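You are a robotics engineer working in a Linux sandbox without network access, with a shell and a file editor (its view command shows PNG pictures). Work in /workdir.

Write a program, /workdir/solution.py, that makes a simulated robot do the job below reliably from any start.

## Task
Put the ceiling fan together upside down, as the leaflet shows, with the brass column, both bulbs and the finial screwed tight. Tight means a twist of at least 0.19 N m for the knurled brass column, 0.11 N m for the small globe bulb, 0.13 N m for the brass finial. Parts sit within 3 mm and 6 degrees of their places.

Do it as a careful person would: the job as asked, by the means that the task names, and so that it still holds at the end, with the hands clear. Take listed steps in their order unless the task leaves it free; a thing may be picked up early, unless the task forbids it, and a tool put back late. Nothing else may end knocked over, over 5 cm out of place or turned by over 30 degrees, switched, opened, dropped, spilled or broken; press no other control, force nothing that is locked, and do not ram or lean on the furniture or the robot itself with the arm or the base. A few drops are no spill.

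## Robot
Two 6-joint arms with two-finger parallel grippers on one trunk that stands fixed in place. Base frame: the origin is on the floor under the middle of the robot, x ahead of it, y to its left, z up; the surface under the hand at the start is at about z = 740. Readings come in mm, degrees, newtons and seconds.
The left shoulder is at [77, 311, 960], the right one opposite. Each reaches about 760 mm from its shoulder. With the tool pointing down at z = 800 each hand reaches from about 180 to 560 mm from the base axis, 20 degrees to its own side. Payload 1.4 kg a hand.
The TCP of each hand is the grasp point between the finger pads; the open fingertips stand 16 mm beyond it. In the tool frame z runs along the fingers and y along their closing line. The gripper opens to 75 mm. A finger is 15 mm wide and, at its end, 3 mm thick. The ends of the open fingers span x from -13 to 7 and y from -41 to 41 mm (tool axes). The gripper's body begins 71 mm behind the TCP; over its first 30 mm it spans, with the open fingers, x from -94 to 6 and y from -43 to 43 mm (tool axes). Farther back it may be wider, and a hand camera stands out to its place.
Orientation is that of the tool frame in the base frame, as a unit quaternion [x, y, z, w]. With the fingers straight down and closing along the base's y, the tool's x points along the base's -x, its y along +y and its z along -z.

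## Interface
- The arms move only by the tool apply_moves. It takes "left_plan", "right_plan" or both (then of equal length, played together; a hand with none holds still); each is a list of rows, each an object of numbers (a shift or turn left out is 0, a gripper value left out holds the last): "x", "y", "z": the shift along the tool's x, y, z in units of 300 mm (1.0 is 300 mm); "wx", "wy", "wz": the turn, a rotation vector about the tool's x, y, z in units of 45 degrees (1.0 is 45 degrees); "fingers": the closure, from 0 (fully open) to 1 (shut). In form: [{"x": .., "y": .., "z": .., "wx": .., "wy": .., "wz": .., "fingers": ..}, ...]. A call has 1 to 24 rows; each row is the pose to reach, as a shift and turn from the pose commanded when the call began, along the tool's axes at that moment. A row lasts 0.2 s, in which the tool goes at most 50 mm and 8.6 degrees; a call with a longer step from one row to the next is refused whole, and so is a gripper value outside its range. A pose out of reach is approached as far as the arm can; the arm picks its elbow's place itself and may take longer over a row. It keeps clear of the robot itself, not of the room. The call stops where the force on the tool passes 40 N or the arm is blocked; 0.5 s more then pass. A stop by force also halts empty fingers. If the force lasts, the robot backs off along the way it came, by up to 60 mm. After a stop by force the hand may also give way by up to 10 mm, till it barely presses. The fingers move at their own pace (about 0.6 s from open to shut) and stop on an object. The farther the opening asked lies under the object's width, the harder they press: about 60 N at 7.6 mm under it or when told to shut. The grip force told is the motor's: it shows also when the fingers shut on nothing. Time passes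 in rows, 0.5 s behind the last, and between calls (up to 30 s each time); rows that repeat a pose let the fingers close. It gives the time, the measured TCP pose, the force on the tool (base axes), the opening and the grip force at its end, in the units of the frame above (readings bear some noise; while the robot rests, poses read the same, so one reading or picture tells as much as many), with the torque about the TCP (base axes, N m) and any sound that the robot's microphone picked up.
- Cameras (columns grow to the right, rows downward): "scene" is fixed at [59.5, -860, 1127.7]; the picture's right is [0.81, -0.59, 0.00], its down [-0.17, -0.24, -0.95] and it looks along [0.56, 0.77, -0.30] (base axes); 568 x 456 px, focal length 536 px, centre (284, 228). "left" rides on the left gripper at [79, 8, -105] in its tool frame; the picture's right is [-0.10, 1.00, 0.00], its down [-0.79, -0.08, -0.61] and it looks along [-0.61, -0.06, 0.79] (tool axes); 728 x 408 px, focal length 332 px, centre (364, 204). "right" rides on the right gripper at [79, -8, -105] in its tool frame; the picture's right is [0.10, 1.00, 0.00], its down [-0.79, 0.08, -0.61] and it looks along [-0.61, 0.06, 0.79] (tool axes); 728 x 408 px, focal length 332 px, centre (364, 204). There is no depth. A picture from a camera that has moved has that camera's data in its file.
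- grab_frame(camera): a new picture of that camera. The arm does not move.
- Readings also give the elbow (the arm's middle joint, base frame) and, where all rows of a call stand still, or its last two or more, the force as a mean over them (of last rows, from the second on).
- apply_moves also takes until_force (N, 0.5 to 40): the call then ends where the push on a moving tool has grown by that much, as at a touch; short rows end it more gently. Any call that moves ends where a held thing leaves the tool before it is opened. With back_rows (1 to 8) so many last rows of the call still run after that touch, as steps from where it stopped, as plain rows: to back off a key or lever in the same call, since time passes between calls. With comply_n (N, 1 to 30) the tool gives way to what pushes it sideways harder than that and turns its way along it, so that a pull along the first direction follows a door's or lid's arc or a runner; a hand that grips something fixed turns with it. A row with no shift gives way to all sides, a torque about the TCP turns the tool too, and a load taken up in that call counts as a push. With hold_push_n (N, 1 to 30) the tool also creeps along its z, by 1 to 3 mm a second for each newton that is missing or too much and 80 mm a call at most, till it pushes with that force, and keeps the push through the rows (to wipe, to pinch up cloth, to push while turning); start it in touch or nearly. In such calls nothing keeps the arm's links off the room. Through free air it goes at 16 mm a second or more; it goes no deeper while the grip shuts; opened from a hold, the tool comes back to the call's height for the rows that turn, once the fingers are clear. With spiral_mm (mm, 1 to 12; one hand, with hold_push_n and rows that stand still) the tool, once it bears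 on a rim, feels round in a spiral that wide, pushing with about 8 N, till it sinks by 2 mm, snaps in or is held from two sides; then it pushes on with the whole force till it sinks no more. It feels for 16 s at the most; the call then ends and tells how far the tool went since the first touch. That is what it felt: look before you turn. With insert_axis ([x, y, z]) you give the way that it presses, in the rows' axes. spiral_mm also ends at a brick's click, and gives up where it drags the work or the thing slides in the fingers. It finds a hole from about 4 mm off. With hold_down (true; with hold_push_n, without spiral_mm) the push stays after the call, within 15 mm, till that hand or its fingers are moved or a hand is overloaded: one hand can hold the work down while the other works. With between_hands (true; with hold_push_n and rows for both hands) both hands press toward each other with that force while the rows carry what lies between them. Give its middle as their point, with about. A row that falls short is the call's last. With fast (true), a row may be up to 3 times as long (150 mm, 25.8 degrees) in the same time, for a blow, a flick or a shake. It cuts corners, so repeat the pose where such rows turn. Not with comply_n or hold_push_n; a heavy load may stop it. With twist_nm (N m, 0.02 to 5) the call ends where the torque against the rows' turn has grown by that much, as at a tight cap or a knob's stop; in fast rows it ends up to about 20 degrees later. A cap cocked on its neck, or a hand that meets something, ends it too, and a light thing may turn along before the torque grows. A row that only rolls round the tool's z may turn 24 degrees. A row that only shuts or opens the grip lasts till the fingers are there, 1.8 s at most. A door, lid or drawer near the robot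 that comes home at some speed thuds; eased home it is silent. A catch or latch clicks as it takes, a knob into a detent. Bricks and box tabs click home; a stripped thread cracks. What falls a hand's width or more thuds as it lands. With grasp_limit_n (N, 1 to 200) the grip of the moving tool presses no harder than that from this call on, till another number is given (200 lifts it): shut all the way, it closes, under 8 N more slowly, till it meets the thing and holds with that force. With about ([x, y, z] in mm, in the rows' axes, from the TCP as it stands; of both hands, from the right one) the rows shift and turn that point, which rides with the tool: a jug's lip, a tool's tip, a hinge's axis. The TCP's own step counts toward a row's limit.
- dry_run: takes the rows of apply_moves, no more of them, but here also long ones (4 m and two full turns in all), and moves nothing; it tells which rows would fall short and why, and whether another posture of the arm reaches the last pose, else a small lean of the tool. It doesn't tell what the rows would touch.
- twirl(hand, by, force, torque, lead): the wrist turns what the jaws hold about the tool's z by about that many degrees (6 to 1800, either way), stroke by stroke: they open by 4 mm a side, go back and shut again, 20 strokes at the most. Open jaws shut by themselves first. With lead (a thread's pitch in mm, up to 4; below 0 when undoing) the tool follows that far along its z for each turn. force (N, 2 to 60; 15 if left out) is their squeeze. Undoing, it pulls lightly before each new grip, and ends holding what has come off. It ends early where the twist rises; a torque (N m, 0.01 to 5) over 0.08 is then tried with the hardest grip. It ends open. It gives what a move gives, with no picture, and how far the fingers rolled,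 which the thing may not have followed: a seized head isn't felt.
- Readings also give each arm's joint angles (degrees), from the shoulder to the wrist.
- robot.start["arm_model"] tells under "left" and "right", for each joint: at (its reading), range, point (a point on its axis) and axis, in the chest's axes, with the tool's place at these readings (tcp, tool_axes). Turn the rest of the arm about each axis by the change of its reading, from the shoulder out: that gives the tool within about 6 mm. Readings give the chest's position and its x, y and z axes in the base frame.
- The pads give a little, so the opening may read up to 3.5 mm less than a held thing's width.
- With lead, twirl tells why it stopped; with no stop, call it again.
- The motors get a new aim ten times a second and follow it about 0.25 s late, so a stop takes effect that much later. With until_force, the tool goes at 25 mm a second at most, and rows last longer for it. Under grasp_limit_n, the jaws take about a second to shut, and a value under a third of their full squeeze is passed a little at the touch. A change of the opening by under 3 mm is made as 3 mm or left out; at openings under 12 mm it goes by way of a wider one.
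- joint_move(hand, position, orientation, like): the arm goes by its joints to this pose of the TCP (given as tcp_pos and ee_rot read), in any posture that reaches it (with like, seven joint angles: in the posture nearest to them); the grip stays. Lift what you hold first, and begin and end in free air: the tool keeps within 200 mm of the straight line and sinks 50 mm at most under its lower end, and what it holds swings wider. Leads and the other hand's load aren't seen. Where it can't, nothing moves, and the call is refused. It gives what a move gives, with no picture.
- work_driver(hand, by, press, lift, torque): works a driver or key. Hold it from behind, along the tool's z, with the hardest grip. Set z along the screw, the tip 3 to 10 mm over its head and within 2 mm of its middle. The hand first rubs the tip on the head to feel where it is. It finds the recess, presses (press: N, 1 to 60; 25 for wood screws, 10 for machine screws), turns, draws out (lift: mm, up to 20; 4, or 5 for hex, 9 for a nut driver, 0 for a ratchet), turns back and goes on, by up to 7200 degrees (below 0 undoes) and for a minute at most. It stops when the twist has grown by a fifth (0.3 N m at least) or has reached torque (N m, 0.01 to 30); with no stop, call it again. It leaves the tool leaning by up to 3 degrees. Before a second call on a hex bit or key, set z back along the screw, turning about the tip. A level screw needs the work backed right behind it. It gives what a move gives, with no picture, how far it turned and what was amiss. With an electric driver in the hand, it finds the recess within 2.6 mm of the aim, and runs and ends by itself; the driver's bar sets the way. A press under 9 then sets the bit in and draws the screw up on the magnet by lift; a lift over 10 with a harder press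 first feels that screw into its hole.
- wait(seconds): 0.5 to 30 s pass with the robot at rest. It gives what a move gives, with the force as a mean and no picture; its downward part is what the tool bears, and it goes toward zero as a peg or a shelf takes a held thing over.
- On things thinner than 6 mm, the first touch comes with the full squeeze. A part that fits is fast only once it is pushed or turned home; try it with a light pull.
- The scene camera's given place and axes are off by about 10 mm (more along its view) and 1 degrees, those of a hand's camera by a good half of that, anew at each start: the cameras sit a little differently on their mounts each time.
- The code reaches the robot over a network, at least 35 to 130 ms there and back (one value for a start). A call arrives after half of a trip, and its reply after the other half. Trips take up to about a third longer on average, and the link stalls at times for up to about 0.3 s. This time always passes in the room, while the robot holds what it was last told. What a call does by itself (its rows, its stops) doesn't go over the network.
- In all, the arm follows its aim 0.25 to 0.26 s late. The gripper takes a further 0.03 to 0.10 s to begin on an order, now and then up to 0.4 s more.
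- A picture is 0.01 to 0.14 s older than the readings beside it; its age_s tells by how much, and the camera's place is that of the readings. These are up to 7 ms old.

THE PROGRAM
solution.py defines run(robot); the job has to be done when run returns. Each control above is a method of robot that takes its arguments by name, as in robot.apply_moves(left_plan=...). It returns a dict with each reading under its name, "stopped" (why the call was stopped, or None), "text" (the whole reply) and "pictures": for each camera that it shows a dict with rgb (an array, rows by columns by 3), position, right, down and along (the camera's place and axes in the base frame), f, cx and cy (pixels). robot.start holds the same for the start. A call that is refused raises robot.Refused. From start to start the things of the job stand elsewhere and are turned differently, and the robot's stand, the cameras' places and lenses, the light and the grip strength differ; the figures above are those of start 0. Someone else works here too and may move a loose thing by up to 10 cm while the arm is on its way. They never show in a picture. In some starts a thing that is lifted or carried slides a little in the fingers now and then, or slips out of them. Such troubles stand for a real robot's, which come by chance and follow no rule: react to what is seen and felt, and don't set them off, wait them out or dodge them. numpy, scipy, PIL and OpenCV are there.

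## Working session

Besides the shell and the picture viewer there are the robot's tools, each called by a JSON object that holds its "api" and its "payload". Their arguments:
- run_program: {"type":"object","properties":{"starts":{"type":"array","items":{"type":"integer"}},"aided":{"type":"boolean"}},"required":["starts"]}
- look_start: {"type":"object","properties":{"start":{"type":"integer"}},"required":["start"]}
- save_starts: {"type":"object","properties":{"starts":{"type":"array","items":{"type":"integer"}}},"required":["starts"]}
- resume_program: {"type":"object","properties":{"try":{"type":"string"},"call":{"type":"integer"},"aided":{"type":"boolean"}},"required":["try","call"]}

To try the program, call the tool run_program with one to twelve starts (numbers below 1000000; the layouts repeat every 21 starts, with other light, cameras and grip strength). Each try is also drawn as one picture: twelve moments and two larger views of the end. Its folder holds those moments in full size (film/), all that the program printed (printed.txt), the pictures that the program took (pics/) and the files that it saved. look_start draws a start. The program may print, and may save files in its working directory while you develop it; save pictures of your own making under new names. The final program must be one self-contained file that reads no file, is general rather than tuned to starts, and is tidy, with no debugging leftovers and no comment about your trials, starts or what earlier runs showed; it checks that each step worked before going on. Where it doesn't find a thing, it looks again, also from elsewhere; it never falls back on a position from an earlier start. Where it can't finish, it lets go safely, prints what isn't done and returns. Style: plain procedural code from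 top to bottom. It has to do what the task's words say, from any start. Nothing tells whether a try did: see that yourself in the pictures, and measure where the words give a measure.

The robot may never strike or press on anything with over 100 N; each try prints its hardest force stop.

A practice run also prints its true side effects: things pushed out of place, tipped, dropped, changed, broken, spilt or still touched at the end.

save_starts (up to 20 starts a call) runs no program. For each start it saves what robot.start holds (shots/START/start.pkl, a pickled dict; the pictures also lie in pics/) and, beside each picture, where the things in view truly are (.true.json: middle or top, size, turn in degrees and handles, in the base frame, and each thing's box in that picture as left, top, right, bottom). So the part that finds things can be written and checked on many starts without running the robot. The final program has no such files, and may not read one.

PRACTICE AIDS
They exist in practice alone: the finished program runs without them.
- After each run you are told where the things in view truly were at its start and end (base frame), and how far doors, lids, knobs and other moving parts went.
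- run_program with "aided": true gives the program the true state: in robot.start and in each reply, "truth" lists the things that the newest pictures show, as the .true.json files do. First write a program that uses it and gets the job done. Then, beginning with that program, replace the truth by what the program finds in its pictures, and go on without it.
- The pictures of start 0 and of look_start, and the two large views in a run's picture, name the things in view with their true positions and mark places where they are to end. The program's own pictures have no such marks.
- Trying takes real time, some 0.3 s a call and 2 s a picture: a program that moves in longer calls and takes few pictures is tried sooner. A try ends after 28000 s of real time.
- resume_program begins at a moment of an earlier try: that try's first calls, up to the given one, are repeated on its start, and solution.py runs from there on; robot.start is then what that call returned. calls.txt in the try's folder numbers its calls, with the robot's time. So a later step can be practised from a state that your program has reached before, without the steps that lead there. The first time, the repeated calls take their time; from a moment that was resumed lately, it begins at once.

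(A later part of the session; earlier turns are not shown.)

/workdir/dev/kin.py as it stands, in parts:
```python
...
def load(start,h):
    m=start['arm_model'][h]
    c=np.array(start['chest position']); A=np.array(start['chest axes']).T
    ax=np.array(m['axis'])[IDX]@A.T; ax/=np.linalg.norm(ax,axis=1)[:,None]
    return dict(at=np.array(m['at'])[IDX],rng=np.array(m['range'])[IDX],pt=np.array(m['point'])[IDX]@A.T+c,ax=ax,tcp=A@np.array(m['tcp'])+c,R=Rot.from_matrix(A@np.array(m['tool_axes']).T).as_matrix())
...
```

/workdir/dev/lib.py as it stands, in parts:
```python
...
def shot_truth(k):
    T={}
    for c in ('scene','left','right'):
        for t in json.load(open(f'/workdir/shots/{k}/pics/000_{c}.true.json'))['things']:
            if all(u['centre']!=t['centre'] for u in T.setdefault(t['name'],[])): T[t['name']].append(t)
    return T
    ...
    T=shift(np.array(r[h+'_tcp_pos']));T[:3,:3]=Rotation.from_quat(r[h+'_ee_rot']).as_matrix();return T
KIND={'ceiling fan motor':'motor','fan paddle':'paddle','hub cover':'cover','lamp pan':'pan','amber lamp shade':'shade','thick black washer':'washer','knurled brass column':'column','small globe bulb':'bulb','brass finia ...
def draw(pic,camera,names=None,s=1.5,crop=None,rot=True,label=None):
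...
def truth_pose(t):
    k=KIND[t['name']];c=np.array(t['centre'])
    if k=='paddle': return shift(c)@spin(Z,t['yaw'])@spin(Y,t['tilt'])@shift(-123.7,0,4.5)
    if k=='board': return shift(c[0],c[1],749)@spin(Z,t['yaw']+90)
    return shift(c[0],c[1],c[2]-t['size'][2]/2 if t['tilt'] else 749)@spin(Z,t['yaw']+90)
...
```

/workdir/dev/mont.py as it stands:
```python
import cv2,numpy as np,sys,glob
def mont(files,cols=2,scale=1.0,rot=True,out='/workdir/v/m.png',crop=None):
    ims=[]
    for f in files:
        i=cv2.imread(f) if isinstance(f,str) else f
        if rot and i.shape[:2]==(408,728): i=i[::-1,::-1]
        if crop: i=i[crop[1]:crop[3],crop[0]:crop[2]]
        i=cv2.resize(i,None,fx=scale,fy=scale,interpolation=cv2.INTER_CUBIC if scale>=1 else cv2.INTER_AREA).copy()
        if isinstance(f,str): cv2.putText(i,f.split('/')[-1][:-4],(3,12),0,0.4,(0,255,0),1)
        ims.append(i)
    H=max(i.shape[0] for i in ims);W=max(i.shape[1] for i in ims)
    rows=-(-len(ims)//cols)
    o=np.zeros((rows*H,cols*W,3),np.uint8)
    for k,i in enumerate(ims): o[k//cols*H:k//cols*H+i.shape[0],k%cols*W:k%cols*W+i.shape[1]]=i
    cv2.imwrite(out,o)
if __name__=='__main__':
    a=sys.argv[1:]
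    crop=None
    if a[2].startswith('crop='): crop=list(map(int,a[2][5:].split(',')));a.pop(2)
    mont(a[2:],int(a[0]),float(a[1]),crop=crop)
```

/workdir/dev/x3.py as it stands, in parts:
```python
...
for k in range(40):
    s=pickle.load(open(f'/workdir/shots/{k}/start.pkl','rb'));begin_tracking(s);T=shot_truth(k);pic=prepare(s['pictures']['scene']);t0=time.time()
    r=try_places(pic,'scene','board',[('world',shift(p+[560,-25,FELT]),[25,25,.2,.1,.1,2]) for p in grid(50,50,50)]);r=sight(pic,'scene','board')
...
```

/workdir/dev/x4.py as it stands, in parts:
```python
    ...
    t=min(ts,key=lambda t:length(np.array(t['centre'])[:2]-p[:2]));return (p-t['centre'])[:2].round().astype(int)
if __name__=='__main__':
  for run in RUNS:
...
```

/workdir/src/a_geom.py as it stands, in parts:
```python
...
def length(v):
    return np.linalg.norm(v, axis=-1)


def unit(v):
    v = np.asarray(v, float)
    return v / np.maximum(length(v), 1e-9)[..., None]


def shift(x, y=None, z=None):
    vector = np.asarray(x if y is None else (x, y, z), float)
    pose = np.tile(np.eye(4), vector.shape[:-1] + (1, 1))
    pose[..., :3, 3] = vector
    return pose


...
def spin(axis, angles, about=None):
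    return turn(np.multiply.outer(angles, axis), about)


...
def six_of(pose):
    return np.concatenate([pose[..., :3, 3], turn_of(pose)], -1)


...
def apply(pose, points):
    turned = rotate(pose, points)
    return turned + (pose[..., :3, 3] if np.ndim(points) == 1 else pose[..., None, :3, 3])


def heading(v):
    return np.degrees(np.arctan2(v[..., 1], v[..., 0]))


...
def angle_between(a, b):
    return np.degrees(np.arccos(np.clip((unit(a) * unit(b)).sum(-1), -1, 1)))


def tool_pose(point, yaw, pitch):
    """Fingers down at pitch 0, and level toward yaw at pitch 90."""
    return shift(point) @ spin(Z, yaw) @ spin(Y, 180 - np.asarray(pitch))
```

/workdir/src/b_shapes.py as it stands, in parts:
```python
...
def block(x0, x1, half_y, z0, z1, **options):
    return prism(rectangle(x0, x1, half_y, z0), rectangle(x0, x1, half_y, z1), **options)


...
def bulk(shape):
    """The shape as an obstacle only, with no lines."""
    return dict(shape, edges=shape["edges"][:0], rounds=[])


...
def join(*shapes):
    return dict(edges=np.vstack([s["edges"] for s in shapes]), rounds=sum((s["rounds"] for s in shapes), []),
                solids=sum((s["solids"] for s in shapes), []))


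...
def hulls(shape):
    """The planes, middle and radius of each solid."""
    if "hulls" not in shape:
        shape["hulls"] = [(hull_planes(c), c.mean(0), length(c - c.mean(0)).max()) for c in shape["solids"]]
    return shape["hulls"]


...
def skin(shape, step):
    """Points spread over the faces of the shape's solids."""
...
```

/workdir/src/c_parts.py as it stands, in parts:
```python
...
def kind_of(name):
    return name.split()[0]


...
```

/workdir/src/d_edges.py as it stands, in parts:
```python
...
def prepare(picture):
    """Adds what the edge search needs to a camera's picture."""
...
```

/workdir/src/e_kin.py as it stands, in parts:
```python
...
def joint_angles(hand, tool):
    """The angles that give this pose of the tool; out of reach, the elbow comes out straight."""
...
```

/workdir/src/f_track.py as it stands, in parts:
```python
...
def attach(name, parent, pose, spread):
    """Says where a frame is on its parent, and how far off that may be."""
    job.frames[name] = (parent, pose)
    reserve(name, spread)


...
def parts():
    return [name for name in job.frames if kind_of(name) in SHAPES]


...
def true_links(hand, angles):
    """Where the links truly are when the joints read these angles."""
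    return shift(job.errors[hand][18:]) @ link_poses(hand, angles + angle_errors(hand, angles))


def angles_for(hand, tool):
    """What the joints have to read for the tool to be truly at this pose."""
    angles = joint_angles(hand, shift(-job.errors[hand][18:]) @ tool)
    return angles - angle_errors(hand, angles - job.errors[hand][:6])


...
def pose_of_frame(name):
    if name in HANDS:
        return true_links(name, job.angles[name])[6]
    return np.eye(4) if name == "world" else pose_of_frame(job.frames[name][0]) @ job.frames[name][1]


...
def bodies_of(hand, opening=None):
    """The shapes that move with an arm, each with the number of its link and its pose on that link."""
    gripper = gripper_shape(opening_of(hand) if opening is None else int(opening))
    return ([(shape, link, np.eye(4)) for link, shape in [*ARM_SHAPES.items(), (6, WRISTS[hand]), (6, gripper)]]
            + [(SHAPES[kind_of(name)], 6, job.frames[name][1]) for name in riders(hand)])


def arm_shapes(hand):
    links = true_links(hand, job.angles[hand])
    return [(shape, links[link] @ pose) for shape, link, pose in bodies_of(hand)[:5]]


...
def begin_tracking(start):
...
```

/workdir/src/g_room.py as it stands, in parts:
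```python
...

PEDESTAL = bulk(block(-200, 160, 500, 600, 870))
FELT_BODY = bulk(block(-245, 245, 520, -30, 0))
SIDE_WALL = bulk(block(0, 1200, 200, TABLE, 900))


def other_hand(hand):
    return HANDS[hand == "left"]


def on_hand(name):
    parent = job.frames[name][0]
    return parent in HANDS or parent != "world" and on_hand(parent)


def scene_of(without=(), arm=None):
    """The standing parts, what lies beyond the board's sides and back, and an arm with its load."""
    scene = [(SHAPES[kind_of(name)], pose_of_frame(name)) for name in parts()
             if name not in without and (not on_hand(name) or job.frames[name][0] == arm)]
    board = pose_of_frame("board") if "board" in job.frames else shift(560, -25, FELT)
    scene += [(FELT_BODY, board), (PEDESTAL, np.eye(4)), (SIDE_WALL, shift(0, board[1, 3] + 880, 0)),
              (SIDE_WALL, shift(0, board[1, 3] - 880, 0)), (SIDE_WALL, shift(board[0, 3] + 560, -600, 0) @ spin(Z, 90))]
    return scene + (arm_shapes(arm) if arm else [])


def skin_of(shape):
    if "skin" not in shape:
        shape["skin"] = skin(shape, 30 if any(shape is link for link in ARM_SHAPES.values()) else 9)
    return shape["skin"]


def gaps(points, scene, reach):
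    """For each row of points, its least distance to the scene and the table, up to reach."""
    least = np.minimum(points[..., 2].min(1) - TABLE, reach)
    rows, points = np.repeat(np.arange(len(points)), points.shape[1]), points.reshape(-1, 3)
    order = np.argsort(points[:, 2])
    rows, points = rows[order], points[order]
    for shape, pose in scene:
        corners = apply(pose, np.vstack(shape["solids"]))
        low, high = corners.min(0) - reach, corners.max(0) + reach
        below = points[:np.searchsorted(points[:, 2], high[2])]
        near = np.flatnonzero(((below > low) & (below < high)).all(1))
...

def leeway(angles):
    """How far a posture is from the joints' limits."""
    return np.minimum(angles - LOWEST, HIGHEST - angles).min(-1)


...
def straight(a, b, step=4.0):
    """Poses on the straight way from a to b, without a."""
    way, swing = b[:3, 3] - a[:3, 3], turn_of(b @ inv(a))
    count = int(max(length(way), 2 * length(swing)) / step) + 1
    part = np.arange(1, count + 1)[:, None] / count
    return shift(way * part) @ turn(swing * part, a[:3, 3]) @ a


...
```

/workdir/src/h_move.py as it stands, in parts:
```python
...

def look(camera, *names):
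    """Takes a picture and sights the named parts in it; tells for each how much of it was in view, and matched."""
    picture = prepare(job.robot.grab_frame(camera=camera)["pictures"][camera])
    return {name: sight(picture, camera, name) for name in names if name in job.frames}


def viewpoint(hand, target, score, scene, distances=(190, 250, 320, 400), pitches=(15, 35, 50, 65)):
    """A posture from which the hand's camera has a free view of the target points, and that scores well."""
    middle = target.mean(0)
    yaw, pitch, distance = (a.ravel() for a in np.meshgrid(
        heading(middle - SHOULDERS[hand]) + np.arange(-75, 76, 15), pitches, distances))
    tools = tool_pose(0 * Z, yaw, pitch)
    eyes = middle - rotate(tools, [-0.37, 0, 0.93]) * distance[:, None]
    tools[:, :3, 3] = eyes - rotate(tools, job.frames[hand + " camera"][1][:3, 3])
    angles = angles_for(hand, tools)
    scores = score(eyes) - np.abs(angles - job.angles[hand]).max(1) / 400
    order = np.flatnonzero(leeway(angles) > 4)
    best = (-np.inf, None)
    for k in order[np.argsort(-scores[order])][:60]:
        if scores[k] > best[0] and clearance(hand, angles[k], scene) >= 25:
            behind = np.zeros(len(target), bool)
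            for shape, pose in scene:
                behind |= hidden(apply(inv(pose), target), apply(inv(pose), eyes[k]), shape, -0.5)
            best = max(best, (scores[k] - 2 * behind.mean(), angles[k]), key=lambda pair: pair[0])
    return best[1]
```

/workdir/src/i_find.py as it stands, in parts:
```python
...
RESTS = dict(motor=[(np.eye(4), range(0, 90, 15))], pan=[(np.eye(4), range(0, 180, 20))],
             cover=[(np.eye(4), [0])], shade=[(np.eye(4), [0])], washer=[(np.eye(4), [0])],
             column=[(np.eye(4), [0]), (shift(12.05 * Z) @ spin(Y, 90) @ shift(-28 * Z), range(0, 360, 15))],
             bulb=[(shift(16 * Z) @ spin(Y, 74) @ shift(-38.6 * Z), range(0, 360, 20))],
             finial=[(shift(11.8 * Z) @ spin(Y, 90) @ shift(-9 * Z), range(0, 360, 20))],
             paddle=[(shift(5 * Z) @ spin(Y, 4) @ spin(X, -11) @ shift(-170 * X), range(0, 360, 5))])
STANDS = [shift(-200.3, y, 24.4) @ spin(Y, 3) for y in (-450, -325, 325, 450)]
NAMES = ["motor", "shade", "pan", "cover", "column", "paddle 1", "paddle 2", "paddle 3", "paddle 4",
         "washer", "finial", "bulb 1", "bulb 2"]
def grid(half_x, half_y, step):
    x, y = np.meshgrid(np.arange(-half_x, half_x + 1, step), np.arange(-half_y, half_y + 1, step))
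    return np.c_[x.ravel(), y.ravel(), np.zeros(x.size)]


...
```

```bash
cd /workdir
python - <<'EOF'
p='src/g_room.py';s=open(p).read()
a=s.index('PEDESTAL =');b=s.index('def leeway')
s=s[:a]+'''PEDESTAL = bulk(block(-200, 160, 500, 600, 870))
FELT_BODY = bulk(block(-245, 245, 520, -30, 0))
TABLE_BODY = bulk(block(-400, 600, 900, -40, TABLE - FELT))
WALL = bulk(block(-600, 600, 100, -9, 150))


def other_hand(hand):
    return HANDS[hand == "left"]


def ground():
    return [(FELT_BODY, pose_of_frame("board")), (TABLE_BODY, pose_of_frame("board"))]


def scene_of(without=(), arm=None):
    """The standing parts, what may lie beyond the board's sides and back, and an arm with its load."""
    scene = [(SHAPES[kind_of(name)], pose_of_frame(name)) for name in parts()
             if name not in without and (job.frames[name][0] not in HANDS or job.frames[name][0] == arm)]
    walls = pose_of_frame("board") @ np.array([shift(780 * Y), shift(-780 * Y), shift(420 * X) @ spin(Z, 90)])
    return scene + [(PEDESTAL, np.eye(4))] + [(WALL, pose) for pose in walls] + (arm_shapes(arm) if arm else [])


def skin_of(shape):
    if "skin" not in shape:
        shape["skin"] = skin(shape, 30 if any(shape is link for link in ARM_SHAPES.values()) else 9)
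    return shape["skin"]


def gaps(points, scene, reach):
    """For each row of points, its least distance to the scene, up to reach."""
    least = np.full(len(points), float(reach))
    rows, points = np.repeat(np.arange(len(points)), points.shape[1]), points.reshape(-1, 3)
    order = np.argsort(points[:, 2])
    rows, points = rows[order], points[order]
    for shape, pose in scene:
        corners = apply(pose, np.vstack(shape["solids"]))
        low, high = corners.min(0) - reach, corners.max(0) + reach
        below = points[:np.searchsorted(points[:, 2], high[2])]
        near = np.flatnonzero(((below > low) & (below < high)).all(1))
        local = apply(inv(pose), points[near])
        for planes, middle, radius in hulls(shape) if len(near) else []:
            close = np.flatnonzero(length(local - middle) < radius + reach)
            np.minimum.at(least, rows[near[close]], (local[close] @ planes[:, :3].T + planes[:, 3]).max(1))
    return least


def points_of(bodies, links):
    return np.concatenate([apply(links[:, link] @ pose, skin_of(shape)) for shape, link, pose in bodies], 1)


def clearance(hand, angles, scene, reach=30):
    """The room that the arm and its load have in each of these postures."""
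    points = points_of(bodies_of(hand)[1:], true_links(hand, np.reshape(angles, (-1, 6))))
    return gaps(points.astype(np.float32), scene + ground(), reach).reshape(np.shape(angles)[:-1])


def comfort(hand, stages, scene, opening):
    """How well the empty hand can pass through poses, from 0 (not at all) to 1; stages holds a list for each stage."""
    angles = angles_for(hand, np.asarray(stages))
    ease = ((leeway(angles).min(0) - 1) / 12).clip(0, 1)
    least = np.ones(len(ease))
    for postures in angles:
        able = np.flatnonzero(ease * least)
        if len(able):
            links = true_links(hand, postures[able])
            points = points_of(bodies_of(hand, opening)[1:5], links).astype(np.float32)
            tips = length(points[0] - links[0, 6, :3, 3]) < opening / 2 + 18
            rooms = [(gaps(points[:, tips], ground(), 3) - 0.3) / 2, (gaps(points[:, tips], scene, 8) - 1) / 7,
                     (gaps(points[:, ~tips], scene + ground(), 14) - 3) / 11]
            least[able] = np.minimum(least[able], np.clip(rooms, 0, 1).prod(0))
    return ease * least


'''+s[b:]
open(p,'w').write(s)

p='src/h_move.py';s=open(p).read()
a=s.index('def look(');b=s.index('def viewpoint')
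s=s[:a]+'''def picture_from(hand):
    return prepare(job.robot.grab_frame(camera=hand)["pictures"][hand])


'''+s[b:]
open(p,'w').write(s)
EOF
cat > src/j_plan.py <<'EOF'


# ---------------------------------------------------------------- choosing grasps and places
# A grasp is a pose of the tool in the part's frame. For each kind: the point gripped, where that lies between the
# pads, the part's width there, the squeeze, the step between like grasps round it, and the hand's pitches, best first.
# A seat is a place in the fan: its height on the part that carries it, how far above that the hole is entered,
# how far above it the way down begins, and the point of the part that enters.

def grip(point, pad, width, squeeze, step, pitches):
    return SimpleNamespace(point=point, pad=np.array(pad), width=width, opening=min(width + 20, 75), squeeze=squeeze,
                           step=step, pitches=pitches)


def seat(carrier, height, entry, above, tip):
    return SimpleNamespace(carrier=carrier, height=height, entry=entry, above=above, tip=tip * Z)


GRIPS = dict(motor=grip(125 * Z, (-4, 0, 3), 12, 200, 90, (44, 52, 36, 60)),
             paddle=grip(30 * X + 7 * Z, (-3, 0, 5), 17, 200, 180, (-10, -20, 0, -30, 10)),
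             cover=grip(26 * Z, (-3, 0, 6), 54, 60, 15, (48, 54, 42, 36, 60)),
             pan=grip(18.5 * Z, (-3, 0, 5), 32, 60, 90, (48, 52, 44, 56, 38)),
             column=grip(36 * Z, (-5, 0, 0), 24, 60, 15, (48, 54, 42, 60, 66)),
             bulb=grip(38.6 * Z, (-2, 0, 4), 32, 25, 15, (58, 64, 52, 70, 46)),
             shade=grip(99.5 * Z, (-1, 0, 8), 38, 60, 15, (60, 64, 56, 68, 50)),
             washer=grip(7 * Z, (0, 0, 12), 34, 30, 15, (46, 50, 42, 38)),
             finial=grip(11 * Z, (-1, 0, 9), 24, 40, 15, (62, 68, 56, 50, 74)))
SEATS = dict(paddle=seat("motor", SOCKET_TOP, 20, 45, -20), cover=seat("motor", COLLAR_TOP, 71.4, 100, 0),
             pan=seat("motor", 134.4, 37.6, 65, 0), column=seat("motor", 160.3, 11.7, 40, 0),
             bulb=seat("pan", 13.8, 10.1, 35, 1), shade=seat("column", -22.8, 36, 140, 88),
             washer=seat("column", 81.3, 19.6, 45, 0), finial=seat("column", 90.2, 10.7, 35, 0))
ORDER = ["paddle 1", "paddle 2", "paddle 3", "paddle 4", "cover", "pan", "column", "bulb 1", "bulb 2", "shade",
         "washer", "finial"]
LIFTS = np.array([0, 25, 55])
SITE = np.array([505, -15, FELT])       # where both arms can work round the fan's axis


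def is_round(name):
    return GRIPS[kind_of(name)].step < 90


def level(name):
    """Turns a round part's frame about its axis, so that its x points as far down as it can."""
    parent, pose = job.frames[name]
    if is_round(name):
        job.frames[name] = (parent, pose @ spin(Z, heading(-pose_of_frame(name)[2, :3])))


def fitting_grasps(name):
    """The grasps with which a part can be put into the fan, and the merit of each."""
    own = GRIPS[kind_of(name)]
    yaw, rank = (a.ravel() for a in np.meshgrid(np.arange(0, 360, own.step), range(len(own.pitches))))
    return tool_pose(own.point, yaw, np.array(own.pitches)[rank]) @ shift(-own.pad), 0.88 ** rank


def moving_grasps(name):
    """The grasps with which a part can be moved to another spot, and the merit of each."""
    own, pose, (grasps, merit) = GRIPS[kind_of(name)], pose_of_frame(name), fitting_grasps(name)
    if not is_round(name):
        return grasps, merit
    yaw, pitch, depth = (a.ravel() for a in np.meshgrid(np.arange(0, 360, 15), (0, 15, 30, 42, 50, 55, 60), (0, 1)))
    pads = own.pad + np.outer(depth, (0, 0, 11) - own.pad)
    more = inv(pose) @ tool_pose(apply(pose, own.point), yaw + heading(pose[:3, 1]), pitch) @ shift(-pads)
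    askew = np.abs(more[:, 2, 1])
    keep = askew < (0.75 if kind_of(name) == "bulb" else 0.2)
    return np.vstack([grasps, more[keep]]), np.r_[0.8 * merit, ((1 - askew / 2) * (1 - 0.3 * depth))[keep]]


def retreat(tools):
    """The way along which a tool comes to a grasp and leaves it."""
    return unit(Z - 0.7 * tools[..., :3, 2])


def grasp_comfort(hand, name, tools, scene):
    """How well the open hand gets to each of these poses; it is best when it faces away from its shoulder."""
    level_fingers = np.abs(tools[:, 2, 1])
    stages = shift(np.multiply.outer(LIFTS, retreat(tools))) @ tools
    wrist = np.abs(joint_angles(hand, tools)[:, 4:]).sum(1)
    return comfort(hand, stages, scene, GRIPS[kind_of(name)].opening) * (1 - wrist / 500) * (1 - level_fingers)


def seat_poses(name):
    """The poses in which a part may sit in its seat, in the base frame."""
    carrier, pose = job.seats[name]
    return pose_of_frame(carrier) @ pose @ spin(Z, np.arange(0, 360, dict(paddle=360, pan=180).get(kind_of(name), 10)))


def best_seat_pose(hand, name, grasp):
    """The comfort and the pose of the best way to seat a part that is held with this grasp."""
    own, poses = SEATS[kind_of(name)], seat_poses(name)
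    stages = shift(np.outer([0, own.entry, own.above + 10], Z))[:, None] @ poses @ grasp
    wrist = np.abs(joint_angles(hand, poses @ grasp)[:, 4:]).sum(1)
    scores = comfort(hand, stages, scene_of([name]), GRIPS[kind_of(name)].width + 10) * (1 - wrist / 400)
    return scores.max(), poses[scores.argmax()]


def best_fitting_grasp(name):
    """The score, hand and grasp with which a part is best taken from where it is and seated."""
    grasps, merit = fitting_grasps(name)
    best = (0, None, None)
    for hand in HANDS:
        scores = merit * grasp_comfort(hand, name, pose_of_frame(name) @ grasps, scene_of())
        for k in np.argsort(-scores)[:12]:
            if scores[k] > best[0]:
                found = (scores[k] * best_seat_pose(hand, name, grasps[k])[0], hand, grasps[k])
                best = max(best, found, key=lambda plan: plan[0])
    return best


def fan_at(pose, paddles=(45, 135, 225, 315)):
    """The motor with paddles in these sockets, as a scene."""
    sockets = spin(Z, list(paddles)) @ shift(SOCKET_AT, 0, SOCKET_TOP) if len(paddles) else []
    return [(SHAPES["motor"], pose)] + [(SHAPES["paddle"], pose @ socket) for socket in sockets]


def swept_by_fan():
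    """What the motor and its paddles will yet pass through, as a scene."""
    if all(name in job.done for name in ORDER[:4]):
        return []
    way = [body for pose in straight(pose_of_frame("motor"), job.site, 25) for body in fan_at(pose, ())]
    return way + fan_at(job.site, (-135, *range(-90, 136, 15)))


def later_comfort(name, pose):
    """How well a part at this pose can be taken when its turn comes."""
    gone = ["motor", *ORDER[:ORDER.index(name) + 1]]
    scene = scene_of(gone) + fan_at(job.site) + [(SHAPES[kind_of(name)], pose)]
    grasps, merit = fitting_grasps(name)
    return max((merit * grasp_comfort(hand, name, pose @ grasps, scene)).max() for hand in HANDS)


def gap_of(name, poses, scene, reach):
    return gaps(apply(np.reshape(poses, (-1, 4, 4)), skin_of(SHAPES[kind_of(name)])), scene, reach)


def free_poses(hand, name):
    """Poses in which a part could be laid on the felt near an arm, the roomiest first."""
    board = pose_of_frame("board")
    size = length(skin_of(SHAPES[kind_of(name)])[:, :2]).max()
    spots = apply(board, grid(200 - size, 480 - size, 20))
    out = length((spots - SHOULDERS[hand])[:, :2])
    spots, out = spots[(out > 270) & (out < 480 + 2 * size)], out[(out > 270) & (out < 480 + 2 * size)]
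    scene = scene_of([name]) + swept_by_fan()
    room = gaps(spots[:, None] + np.outer([8, 22, 50, 85], Z), scene, size + 60) - size
    poses = []
    for _ in range(7):
        k = np.argmax(room - np.abs(out - 380) / 8)
        if room[k] > 15:
            yaws = heading(spots[k] - SHOULDERS[hand]) + np.array([0, 30, -30, 60, -60, 90, -90, 135, -135, 180])
            poses += [pose for rest, _ in RESTS[kind_of(name)] for pose in shift(spots[k]) @ spin(Z, yaws) @ rest]
        room[length(spots - spots[k]) < 45] = -np.inf
    poses = np.reshape(poses, (-1, 4, 4))
    return poses[gap_of(name, poses, scene, 10) >= 10] if len(poses) else poses


def best_move(name, hands, grasps, merits):
    """The score, hand, grasp and new pose with which a part is best laid down for later.

    The merits tell for each hand how good each grasp is to begin with.
    """
    best = (0, None, None, None)
    for hand, merit in zip(hands, merits):
        good = np.argsort(-merit)[:16]
        for pose in free_poses(hand, name) if merit.max() > best[0] else []:
            scene = scene_of([name]) + [(SHAPES[kind_of(name)], pose)]
            scores = merit[good] * grasp_comfort(hand, name, pose @ grasps[good], scene)
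            if scores.max() > best[0]:
                found = (scores.max() * (0.02 + later_comfort(name, pose)), hand, grasps[good[scores.argmax()]], pose)
                best = max(best, found, key=lambda plan: plan[0])
            if best[0] > 0.5 * merit.max():
                break
    return best


def choose_site():
    """Where to stand the motor: near the best spot, clear of the other parts, with the column between two paddles."""
    now, column = pose_of_frame("motor")[:3, 3], pose_of_frame("column")[:3, 3]
    spots = np.vstack([now, SITE + grid(25, 40, 5)])
    costs = length((spots - SITE) * [1, 0.6, 0]) + 15 * (length(spots - now) > 0)
    for name in NAMES[1:]:
        gap = gap_of(name, shift(-spots) @ pose_of_frame(name), fan_at(np.eye(4), ()), 20)
        costs += (gap < 9) * (100 if name == "column" else 30) + (20 - gap.clip(9)) / 2
    spot = spots[costs.argmin()]
    job.site = shift(*spot[:2], FELT) @ spin(Z, np.clip(heading(spot - column), -12, 12))


def best_shove(goal):
    """The hand and the grasp that take the motor farthest toward a pose, and how far along the way that is."""
    now, (grasps, merit) = pose_of_frame("motor"), fitting_grasps("motor")
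    way, best = straight(now, goal, 12), (0, None, None, None)
    for hand in HANDS:
        scores = merit * grasp_comfort(hand, "motor", now @ grasps, scene_of())
        eased = np.minimum.accumulate(leeway(angles_for(hand, way[:, None] @ grasps)), 0) > 6
        gains = eased.mean(0) ** 2 * np.sqrt(scores)
        k = gains.argmax()
        if gains[k] > best[0]:
            best = (gains[k], hand, grasps[k], way[eased[:, k].sum() - 1])
    return best[1:]


def stroke_of(hand, name, grasps):
    """The longest run of grasps, out of a list that goes once round a part, that the hand can swing through."""
    easy = comfort(hand, [pose_of_frame(name) @ grasps], scene_of(), GRIPS[kind_of(name)].width + 12) > 0.12
    runs = np.cumprod([np.roll(easy, -k) for k in range(len(easy))], 1).sum(1)
    return np.roll(grasps, -runs.argmax(), 0)[:runs.max()]
EOF
cat > dev/y1.py <<'EOF'
"""kinematic dry run of the plan on a layout"""
from lib import *
def setup(k,seed):
    s=pickle.load(open(f'/workdir/shots/{k}/start.pkl','rb'));begin_tracking(s);T=shot_truth(k);dice=np.random.default_rng(seed)
    job.errors['left'][:6]=dice.normal(size=6)*ARM_SPREAD[:6];job.errors['right'][:6]=dice.normal(size=6)*ARM_SPREAD[:6]
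    P=sorted(T['fan paddle'],key=lambda t:t['centre'][1]);p=truth_pose(P[1]);B=shift(*p[:2,3],FELT)@spin(Z,P[1]['yaw'])@shift(200.3,325,0)
    attach('board','world',B,[1]*6);put=lambda n,T:attach(n,'board',inv(B)@T,[1]*6)
    for i,t in enumerate(P): put('paddle %d'%(i+1),truth_pose(t) if t['tilt']<5 else truth_pose(dict(t,tilt=4))@spin(X,-11))
    for n,v in T.items():
        kd=KIND.get(n)
        for i,t in enumerate(v):
            if kd in('motor','cover','pan','shade','column','washer'): put(kd,truth_pose(dict(t,tilt=0)))
            if kd in('bulb','finial'): put(kd+(' %d'%(i+1) if kd=='bulb' else ''),shift(*t['centre'][:2],FELT)@spin(Z,dice.uniform(0,360))@shift(11 if kd=='bulb' else -5,0,0)@RESTS[kd][0][0])
    job.done=[];job.seats={}
    for h in HANDS: job.angles[h]=angles_for(h,tool_pose([300,SHOULDERS[h][1]*1.1,1020],0,15))
    return put
def pitch_of(T): return angle_between(T[:3,2],-Z)*(1 if T[2,0]<0 else -1)
if __name__=='__main__':
  for k in eval(sys.argv[1]):
    put=setup(k,k+int(sys.argv[2]));t0=time.time();choose_site();o=['%d site %s'%(k,six_of(job.site)[[0,1,5]].round().astype(int))]
    def stage(n,why):
        level(n);G,m=moving_grasps(n);s,h,g,p=best_move(n,HANDS,G,[m*grasp_comfort(h,n,pose_of_frame(n)@G,scene_of()) for h in HANDS])
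        if h is None: o.append('%s:%s CANNOT'%(n,why));return
        o.append('%s:%s %s%.2f p%d->%s%s %.2f'%(n,why,h[0],s,pitch_of(pose_of_frame(n)@g),p[:2,3].round().astype(int),'^' if p[2,2]>.99 else '',later_comfort(n,p)));put(n,p)
    def tidy(way_only):
        for n in ORDER[4:]:
            level(n)
            if gap_of(n,pose_of_frame(n),swept_by_fan(),10)<6: stage(n,'way')
            elif not way_only and later_comfort(n,pose_of_frame(n))<.12: stage(n,'%.2f'%later_comfort(n,pose_of_frame(n)))
    def shove(goal):
        for i in range(4):
            d=six_of(inv(goal)@pose_of_frame('motor'))
            if length(d[:2])<6 and abs(d[5])<4: return
            h,g,T=best_shove(goal)
            if h is None: o.append('SHOVE FAILS');put('motor',goal);return
            o.append('%s~%d'%(h[0],six_of(inv(pose_of_frame('motor'))@T)[5]));put('motor',T)
    def fit_(n,carrier,pose):
        job.seats[n]=(carrier,pose);level(n);s,h,g=best_fitting_grasp(n)
        if h is None: o.append('%s FAILS'%n)
        else: o.append('%s %s%.2f p%d'%(n,h[0],s,pitch_of(g)))
        attach(n,carrier,pose,[1]*6);job.done.append(n)
    def paddle(n,head):
        a=45+90*round((head+six_of(job.site)[5]-heading(pose_of_frame('motor')[:3,0])-45)/90);fit_(n,'motor',spin(Z,a)@shift(SOCKET_AT,0,SOCKET_TOP))
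    tidy(True);base=job.site@spin(Z,90*round(heading((inv(job.site)@pose_of_frame('motor'))[:3,0])/90))
    shove(base);paddle('paddle 2',135);tidy(False);shove(base@spin(Z,-135));tidy(False);paddle('paddle 3',90);paddle('paddle 1',-90);tidy(False);shove(base@spin(Z,-90));paddle('paddle 4',-135)
    for n in ORDER[4:]:
        S=SEATS[kind_of(n)];pose=shift(0,0,S.height)
        if n=='pan': pose=pose@spin(Z,-90*round(heading(pose_of_frame('motor')[:3,0])/90))
        if kind_of(n)=='bulb': pose=pose@shift(0,LAMP_AT*(1 if n=='bulb 1' else -1),0)
        fit_(n,S.carrier,pose)
        if kind_of(n) in('column','bulb','finial') and len(sys.argv)>3:
            g=GRIPS[kind_of(n)];o.append(str([[5*len(stroke_of(h,n,tool_pose(g.point,-np.arange(0,360,5),p)@shift(-g.pad))) for p in (45,55,65,75)] for h in HANDS]))
    print(' | '.join(o),'%.0fs'%(time.time()-t0),flush=True)
EOF
cd dev; export OMP_NUM_THREADS=1 OPENBLAS_NUM_THREADS=1; (python y1.py 0,1 0 1 > /tmp/a.txt 2>&1 &  python y1.py 15,4 0 1 > /tmp/b.txt 2>&1; wait); cat /tmp/a.txt /tmp/b.txt
```

```text
0 site [505 -15 -12] | r~-12 | paddle 2 FAILS | pan:0.06 CANNOT | bulb 2:0.00 r0.01 p54->[ 364 -375] 0.88 | washer:0.00 CANNOT | finial:0.00 r0.51 p15->[ 454 -377] 0.71 | r~-117 | l~-17 | pan:0.06 CANNOT | washer:0.00 l0.07 p0->[461 417]^ 0.05 | paddle 3 FAILS | paddle 1 FAILS | pan:0.06 l0.00 p52->[687 363]^ 0.11 | washer:0.05 l0.07 p0->[421 397]^ 0.05 | r~45 | paddle 4 FAILS | cover l0.39 p48 | pan l0.06 p48 | column r0.33 p60 | [[130, 140, 140, 145], [135, 145, 145, 145]] | bulb 1 r0.23 p70 | [[60, 85, 100, 105], [0, 10, 30, 35]] | bulb 2 r0.68 p70 | [[0, 30, 50, 55], [90, 110, 125, 130]] | shade r0.21 p64 | washer l0.00 p42 | finial r0.14 p68 | [[0, 0, 130, 140], [0, 0, 135, 135]] 7s
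1 site [505 -15  -9] | r~-8 | paddle 2 FAILS | pan:0.11 CANNOT | bulb 1:0.00 r0.61 p0->[ 421 -380] 0.84 | bulb 2:0.00 r0.23 p42->[ 372 -200] 0.88 | washer:0.00 r0.00 p0->[ 538 -387]^ 0.05 | finial:0.00 r0.48 p15->[ 384 -429] 0.59 | r~-123 | l~-11 | pan:0.11 CANNOT | washer:0.05 r0.05 p0->[ 538 -387]^ 0.05 | paddle 3 l0.03 p-9 | paddle 1 r0.02 p-9 | pan:0.11 CANNOT | washer:0.05 r0.06 p0->[ 478 -487]^ 0.05 | r~45 | paddle 4 FAILS | cover l0.40 p48 | pan l0.05 p48 | column l0.90 p48 | [[130, 140, 140, 145], [140, 145, 150, 150]] | bulb 1 r0.41 p70 | [[65, 90, 105, 110], [0, 15, 30, 40]] | bulb 2 r0.87 p58 | [[0, 25, 45, 50], [85, 105, 120, 125]] | shade r0.21 p64 | washer r0.02 p38 | finial r0.16 p74 | [[0, 0, 130, 140], [0, 0, 135, 140]] 7s
15 site [515   0 -12] | l~-12 | paddle 2 FAILS | pan:0.11 CANNOT | bulb 1:0.00 r0.66 p15->[ 314 -251] 1.00 | bulb 2:0.00 r0.57 p42->[ 373 -339] 1.00 | washer:0.00 r0.06 p0->[ 471 -363]^ 0.05 | finial:0.00 r0.64 p0->[ 377 -186] 0.83 | r~-117 | l~-17 | pan:0.11 CANNOT | washer:0.05 r0.06 p0->[ 471 -363]^ 0.05 | paddle 3 FAILS | paddle 1 FAILS | pan:0.11 CANNOT | washer:0.05 r0.06 p0->[ 391 -403]^ 0.05 | r~45 | paddle 4 l0.02 p-19 | cover l0.30 p48 | pan l0.05 p48 | column r0.98 p48 | [[130, 140, 145, 145], [125, 135, 145, 145]] | bulb 1 r0.29 p70 | [[60, 80, 100, 105], [0, 5, 25, 35]] | bulb 2 r0.99 p58 | [[5, 30, 50, 55], [90, 110, 125, 130]] | shade r0.20 p64 | washer FAILS | finial r0.17 p68 | [[0, 0, 130, 135], [0, 0, 130, 135]] 13s
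4 site [505 -15  -5] | r~-5 | paddle 2 FAILS | pan:0.11 CANNOT | bulb 1:0.00 r0.60 p0->[ 435 -421] 0.88 | bulb 2:0.00 CANNOT | washer:0.00 CANNOT | r~-129 | l~-5 | pan:0.11 CANNOT | bulb 2:0.00 CANNOT | washer:0.00 r0.05 p0->[ 401 -313]^ 0.05 | paddle 3 l0.22 p-9 | paddle 1 r0.11 p0 | pan:0.11 CANNOT | bulb 2:0.00 CANNOT | washer:0.05 r0.02 p0->[ 481 -493]^ 0.05 | r~45 | paddle 4 FAILS | cover l0.40 p48 | pan l0.05 p48 | column l0.83 p48 | [[125, 135, 145, 145], [140, 150, 150, 150]] | bulb 1 r0.37 p70 | [[70, 95, 110, 115], [0, 15, 35, 40]] | bulb 2 FAILS | [[0, 20, 40, 50], [85, 105, 120, 120]] | shade r0.21 p64 | washer r0.02 p38 | finial r0.17 p68 | [[0, 0, 125, 135], [0, 0, 135, 140]] 7s
```

```bash
cd /workdir/dev; cat > y2.py <<'EOF'
from y1 import *
def why(h,T,opening,without=()):
    q=angles_for(h,T);L=true_links(h,q[None]);P=points_of(bodies_of(h,opening)[1:5],L);tips=length(P[0]-L[0,6,:3,3])<opening/2+18
    names=[n for n in parts() if n not in without];sc=[(SHAPES[kind_of(n)],pose_of_frame(n)) for n in names]+ground()+scene_of(parts());names+=['felt','table','ped','w','w','w']
    def worst(P):
        g=[gaps(P,[b],20)[0] for b in sc];o=np.argsort(g)[:2];i=np.argmin(gaps(P[0][:,None],[sc[o[0]]],20))
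        return ' '.join('%s %.1f'%(names[k],g[k]) for k in o)+str(apply(inv(L[0,6]),P[0][i]).round().astype(int))
    return 'q%s lee %.0f tips: %s rest: %s'%(q.round().astype(int),leeway(q),worst(P[:,tips]),worst(P[:,~tips]))
if __name__=='__main__':
    put=setup(1,1);choose_site();put('motor',job.site)
    G=lambda n,yaw,p:tool_pose(GRIPS[kind_of(n)].point,yaw,p)@shift(-GRIPS[kind_of(n)].pad)
    for p in (0,-10,-20):
        print('paddle pick',p,why('right',pose_of_frame('paddle 2')@G('paddle',0,p),37))
        for z in (0,55): print('   place',z,why('right',shift(0,0,z)@job.site@spin(Z,135)@shift(SOCKET_AT,0,SOCKET_TOP)@G('paddle',0,p),27))
    for p in (44,48,56): print('pan',p,why('left',pose_of_frame('pan')@G('pan',0,p),52))
    for p in (30,38,46): print('washer',p,why('right',pose_of_frame('washer')@G('washer',30,p),54))
    for p in (38,46,54):
        for z in (0,55): print('   place',p,z,why('right',shift(0,0,z+241.6)@job.site@G('washer',42,p),44))
    for p in (50,56,62):
        for z in (0,45): print('finial',p,z,why('right',shift(0,0,z+250.5)@job.site@G('finial',42,p),44))
    for p in (56,62,68):
        for z in (0,150): print('shade',p,z,why('right',shift(0,0,z+137.5)@job.site@G('shade',42,p),44))
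    put=setup(4,4);c=apply(pose_of_frame('bulb 2'),38.6*Z);print(c,heading(pose_of_frame('bulb 2')[:3,2]))
    for p in (55,58,60):
        for y in (0,30): print('bulb',p,y,why('right',tool_pose(c,y,p)@shift(0,0,-11),52))
EOF
python y2.py
```

```text
paddle pick 0 q[ -9  41  93  46   0 -11] lee 42 tips: paddle 2 6.8 board 7.3[-19  19   4] rest: paddle 2 10.6 board 20.0[-31 -18 -11]
   place 0 q[ 46  76  13  89   0 -82] lee -9 tips: motor 5.6 board 20.0[  5 -14  16] rest: board 20.0 paddle 1 20.0[ -20  -85 -270]
   place 55 q[ 46  70  13  95   0 -82] lee -9 tips: board 20.0 paddle 1 20.0[-19 -20 -11] rest: board 20.0 paddle 1 20.0[ -20  -85 -270]
paddle pick -10 q[ -9  51  79  61   2 -10] lee 27 tips: board 6.0 paddle 2 6.9[  5 -18  16] rest: paddle 2 9.8 board 20.0[-31 -18 -11]
   place 0 q[ 49  77  13  90  10 -78] lee -9 tips: motor 1.8 board 20.0[  5 -13  16] rest: board 20.0 paddle 1 20.0[  -8  -90 -262]
   place 55 q[ 49  71  13  96  10 -78] lee -9 tips: board 20.0 paddle 1 20.0[-19 -21 -11] rest: board 20.0 paddle 1 20.0[  -8  -90 -262]
paddle pick -20 q[-8 62 62 77  3 -9] lee 11 tips: board 6.0 paddle 2 7.4[  6 -18  16] rest: paddle 2 9.3 board 20.0[-31  18 -11]
   place 0 q[ 52  79  13  92  19 -75] lee -9 tips: motor -0.3 board 20.0[  5 -14  16] rest: board 20.0 paddle 1 20.0[   1  -96 -252]
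   place 55 q[ 52  73  13  97  19 -75] lee -9 tips: board 20.0 paddle 1 20.0[-19 -20 -11] rest: board 20.0 paddle 1 20.0[   1  -96 -252]
pan 44 q[ 4 88 13 37  2  2] lee -9 tips: pan 1.5 felt 4.5[ 6 28 16] rest: paddle 3 17.8 board 20.0[  85  -10 -115]
pan 48 q[ 4 78 35 21  2  2] lee 13 tips: pan 1.8 felt 4.8[ 6 28 16] rest: paddle 3 13.0 paddle 4 14.5[  85  -10 -115]
pan 56 q[ 4 71 55  0  2  2] lee 33 tips: pan 2.3 felt 5.3[ 5 29 16] rest: felt -2.4 paddle 4 -1.4[ 104   -2 -117]
washer 30 q[ 26  32 118   2 -15 -28] lee 57 tips: felt 0.8 table 9.8[  6 -29  16] rest: motor 16.3 board 20.0[-38 -27 -17]
washer 38 q[ 24  30 126 -12 -20 -28] lee 49 tips: felt 0.4 table 9.4[  6 -30  16] rest: board 20.0 paddle 1 20.0[-115  -37 -277]
washer 46 q[ 21  30 133 -26 -24 -27] lee 42 tips: felt 0.2 table 9.2[  6 -30  16] rest: felt 18.9 board 20.0[ 91   3 -99]
   place 38 0 q[33 31 63 46 -1 -2] lee 41 tips: board 20.0 paddle 1 20.0[-31 -22 -11] rest: board 20.0 paddle 1 20.0[-124  -38 -271]
   place 38 55 q[33 37 40 63 -1 -2] lee 18 tips: board 20.0 paddle 1 20.0[-31 -22 -11] rest: board 20.0 paddle 1 20.0[-124  -38 -271]
   place 46 0 q[33 23 79 30 -1 -2] lee 57 tips: board 20.0 paddle 1 20.0[-31 -22 -11] rest: board 20.0 paddle 1 20.0[-124  -38 -271]
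   place 46 55 q[33 25 64 43 -1 -2] lee 42 tips: board 20.0 paddle 1 20.0[-31 -22 -11] rest: board 20.0 paddle 1 20.0[-124  -38 -271]
   place 54 0 q[33 17 93 14 -1 -2] lee 71 tips: board 20.0 paddle 1 20.0[-31 -22 -11] rest: board 20.0 paddle 1 20.0[-124  -37 -271]
   place 54 55 q[33 17 80 27 -1 -2] lee 58 tips: board 20.0 paddle 1 20.0[-31 -22 -11] rest: board 20.0 paddle 1 20.0[-124  -37 -271]
finial 50 0 q[33 20 83 24 -1 -2] lee 61 tips: board 20.0 paddle 1 20.0[-31 -22 -11] rest: board 20.0 paddle 1 20.0[-124  -38 -271]
finial 50 45 q[33 21 72 35 -1 -2] lee 50 tips: board 20.0 paddle 1 20.0[-31 -22 -11] rest: board 20.0 paddle 1 20.0[-124  -38 -271]
finial 56 0 q[33 16 93 13 -1 -2] lee 71 tips: board 20.0 paddle 1 20.0[-31 -22 -11] rest: board 20.0 paddle 1 20.0[-124  -37 -271]
finial 56 45 q[33 16 83 23 -1 -2] lee 61 tips: board 20.0 paddle 1 20.0[-31 -22 -11] rest: board 20.0 paddle 1 20.0[-124  -37 -271]
finial 62 0 q[ 33  13 102   1  -1  -2] lee 73 tips: board 20.0 paddle 1 20.0[-31 -22 -11] rest: board 20.0 paddle 1 20.0[-124  -37 -271]
finial 62 45 q[33 12 93 11 -1 -2] lee 71 tips: board 20.0 paddle 1 20.0[-31 -22 -11] rest: board 20.0 paddle 1 20.0[-124  -37 -271]
shade 56 0 q[33 17 97  7 -1 -2] lee 75 tips: board 20.0 paddle 1 20.0[-31 -22 -11] rest: board 20.0 paddle 1 20.0[-124  -37 -271]
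shade 56 150 q[33 21 57 44 -1 -2] lee 35 tips: board 20.0 paddle 1 20.0[-31 -22 -11] rest: board 20.0 paddle 1 20.0[-124  -37 -271]
shade 62 0 q[ 33  15 105  -4  -1  -2] lee 70 tips: board 20.0 paddle 1 20.0[-31 -22 -11] rest: board 20.0 paddle 1 20.0[-124  -37 -271]
shade 62 150 q[33 15 71 30 -1 -2] lee 49 tips: board 20.0 paddle 1 20.0[-31 -22 -11] rest: board 20.0 paddle 1 20.0[-124  -37 -271]
shade 68 0 q[ 33  13 113 -16  -1  -1] lee 62 tips: board 20.0 paddle 1 20.0[-31 -22 -11] rest: board 20.0 paddle 1 20.0[-124  -37 -271]
shade 68 150 q[33 10 82 18 -1 -1] lee 60 tips: board 20.0 paddle 1 20.0[-31 -22 -11] rest: board 20.0 paddle 1 20.0[-124  -37 -271]
[ 789.67 -281.67  765.  ] -75.97918168404141
bulb 55 0 q[ 2 91 14 19  1 -2] lee -8 tips: bulb 2 0.2 felt 9.0[ 6 29 16] rest: felt 4.2 board 12.3[ 104    2 -117]
bulb 55 30 q[ -3  91  14  24 -28 -24] lee -8 tips: bulb 2 5.3 felt 9.2[ -9 -26  16] rest: paddle 2 -1.8 felt 4.4[  99  -22 -119]
bulb 58 0 q[ 2 92 14 14  1 -2] lee -8 tips: bulb 2 -1.3 felt 8.9[ 5 28 16] rest: felt -4.6 table 4.4[ 104    2 -117]
bulb 58 30 q[ -4  92  14  20 -29 -23] lee -8 tips: bulb 2 2.1 felt 9.6[ -9 -26  16] rest: felt -3.8 paddle 2 -1.9[ 104    2 -117]
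bulb 60 0 q[ 2 90 22  8  1 -2] lee -0 tips: bulb 2 -0.5 felt 8.7[ 6 28  8] rest: felt -10.5 table -1.5[ 104    2 -117]
bulb 60 30 q[ -4  92  14  17 -30 -22] lee -8 tips: bulb 2 1.7 felt 9.7[ -9 -26  16] rest: felt -9.4 paddle 2 -1.9[ 104    2 -117]
```

```bash
cd /workdir; python - <<'EOF'
p='src/g_room.py';s=open(p).read()
s=s.replace('''def comfort(hand, stages, scene, opening):
    """How well the empty hand can pass through poses, from 0 (not at all) to 1; stages holds a list for each stage."""''',
'''def comfort(hand, stages, scene, close, opening):
    """How well the empty hand can pass through stages of poses, from 0 (not at all) to 1.

    The fingertips have to keep well off the scene, but may come near the ground and the close bodies.
    """
    close = close + ground()''')
s=s.replace("gaps(points[:, tips], ground(), 3)","gaps(points[:, tips], close, 3)").replace("gaps(points[:, ~tips], scene + ground(), 14) - 3) / 11","gaps(points[:, ~tips], scene + close, 12) - 2) / 10")
s=s.replace('''def scene_of(without=(), arm=None):''','''def body_of(name, pose=None):
    return SHAPES[kind_of(name)], pose_of_frame(name) if pose is None else pose


def scene_of(without=(), arm=None):''').replace("scene = [(SHAPES[kind_of(name)], pose_of_frame(name)) for name in parts()\n","scene = [body_of(name) for name in parts()\n")
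open(p,'w').write(s)
p='src/j_plan.py';s=open(p).read()
s=s.replace('''def grasp_comfort(hand, name, tools, scene):
    """How well the open hand gets to each of these poses; it is best when it faces away from its shoulder."""
    level_fingers = np.abs(tools[:, 2, 1])
    stages = shift(np.multiply.outer(LIFTS, retreat(tools))) @ tools
    wrist = np.abs(joint_angles(hand, tools)[:, 4:]).sum(1)
    return comfort(hand, stages, scene, GRIPS[kind_of(name)].opening) * (1 - wrist / 500) * (1 - level_fingers)
''','''def grasp_comfort(hand, name, pose, grasps, scene=None):
    """How well the open hand gets to each grasp of a part at this pose; a straight wrist and level jaws are best."""
    tools, scene = pose @ grasps, scene_of([name]) if scene is None else scene
    stages = shift(np.multiply.outer(LIFTS, retreat(tools))) @ tools
    merit = (1 - np.abs(joint_angles(hand, tools)[:, 4:]).sum(1) / 500) * (1 - np.abs(tools[:, 2, 1]))
    return merit * comfort(hand, stages, scene, [body_of(name, pose)], GRIPS[kind_of(name)].opening)


def comfort_at_fan(hand, name, stages):
    fan = ["motor", *job.done]
    return comfort(hand, stages, scene_of([name, *fan]), [body_of(part) for part in fan], GRIPS[kind_of(name)].width + 12)
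''')
s=s.replace("comfort(hand, stages, scene_of([name]), GRIPS[kind_of(name)].width + 10) * (1","comfort_at_fan(hand, name, stages) * (1")
s=s.replace("grasp_comfort(hand, name, pose_of_frame(name) @ grasps, scene_of())","grasp_comfort(hand, name, pose_of_frame(name), grasps)")
s=s.replace("scene = scene_of(gone) + fan_at(job.site) + [(SHAPES[kind_of(name)], pose)]","scene = scene_of(gone) + fan_at(job.site)").replace("grasp_comfort(hand, name, pose @ grasps, scene)","grasp_comfort(hand, name, pose, grasps, scene)")
s=s.replace('''            scene = scene_of([name]) + [(SHAPES[kind_of(name)], pose)]
            scores = merit[good] * grasp_comfort(hand, name, pose @ grasps[good], scene)''','''            scores = merit[good] * grasp_comfort(hand, name, pose, grasps[good])''')
s=s.replace('''grasp_comfort(hand, "motor", now @ grasps, scene_of())''','''grasp_comfort(hand, "motor", now, grasps)''')
s=s.replace("comfort(hand, [pose_of_frame(name) @ grasps], scene_of(), GRIPS[kind_of(name)].width + 12)","comfort_at_fan(hand, name, [pose_of_frame(name) @ grasps])")
s=s.replace("washer=grip(7 * Z, (0, 0, 12)","washer=grip(8.8 * Z, (0, 0, 11)")
open(p,'w').write(s)
EOF
cd dev; sed -i 's/grasp_comfort(h,n,pose_of_frame(n)@G,scene_of())/grasp_comfort(h,n,pose_of_frame(n),G)/' y1.py; cat > y3.py <<'EOF'
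from y1 import *
put=setup(1,1)
for h in HANDS: job.errors[h][:6]=0
heads=np.arange(-180,180,15)
print(' '*22,' '.join('%4d'%a for a in heads))
for site in ((505,-15),(490,-15),(475,-15),(515,0),(505,-40)):
  for h in HANDS:
    for at in (30,):
      row=[]
      for a in heads:
        best=(-99,0,0)
        for yaw in (0,180):
          for p in (-30,-20,-10,0,10,20,30,40):
            T=shift(*site,FELT)@spin(Z,a)@shift(SOCKET_AT,0,SOCKET_TOP)@tool_pose([at,0,7],yaw,p)@shift(3,0,-5)
            best=max(best,(leeway(angles_for(h,shift(np.outer([0,20,40],Z))@T)).min(),yaw,p))
        row.append(best)
      print('%-22s'%(str(site)+h),' '.join('%4d'%b[0] if b[0]>0 else '   .' for b in row));
      if site==(505,-15): print(' '*22,' '.join('%4s'%('%s%d'%('r' if b[1] else '',b[2])) if b[0]>0 else '   .' for b in row))
EOF
python y3.py
```

```text
                       -180 -165 -150 -135 -120 -105  -90  -75  -60  -45  -30  -15    0   15   30   45   60   75   90  105  120  135  150  165
(505, -15)left           59   43   17    .    .    .    .   12   17   20   20   18   14    4    4    .    .    7   36   56   66   62   61   66
                        r40  r40  -30    .    .    .    .   40   40   40   40   40   40   40 r-30    .    .  -30  r40  r40  r40  r40  r40  r40
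(505, -15)right          60   60   62   60   64   55   34    7    .    8   15   24   29   31   32   32   30   26   19   12    .    .   25   48
                        r40  r40  r30  r30  r40  r40  r40  -30    . r-30   40   40   40   40   40   40   40   40   40 r-30    .    .  r40  r40
(490, -15)left           58   43   18    .    .    8   17   24   27   29   29   28   24   18    5    .    .   14   39   57   64   61   61   63
(490, -15)right          59   59   63   62   61   55   37   13    .   16   25   32   36   38   39   39   37   34   29   19    5    .   26   48
(475, -15)left           57   43   19    .    8   18   27   32   35   36   36   35   32   27   18    9    .   18   42   57   61   62   62   60
(475, -15)right          59   60   62   63   57   55   40   17    3   19   32   39   42   44   45   45   44   41   36   29   13    5   26   48
(515, 0)left             60   45   21    .    .    .    .   11   17   20   20   19   15    6    2    .    .    .   33   54   65   62   61   65
(515, 0)right            60   65   61   62   65   54   33    .    .    .    2    6   15   19   20   20   17   11    .    .    .    .   21   45
(505, -40)left           57   37    6    .    .    .    .    .    .    1    1    .    .    .    .    .    .    5   37   57   68   66   66   68
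(505, -40)right          62   61   63   61   62   53   32    7    .   16   27   33   37   39   39   39   37   33   27   17    0    6   31   52
```

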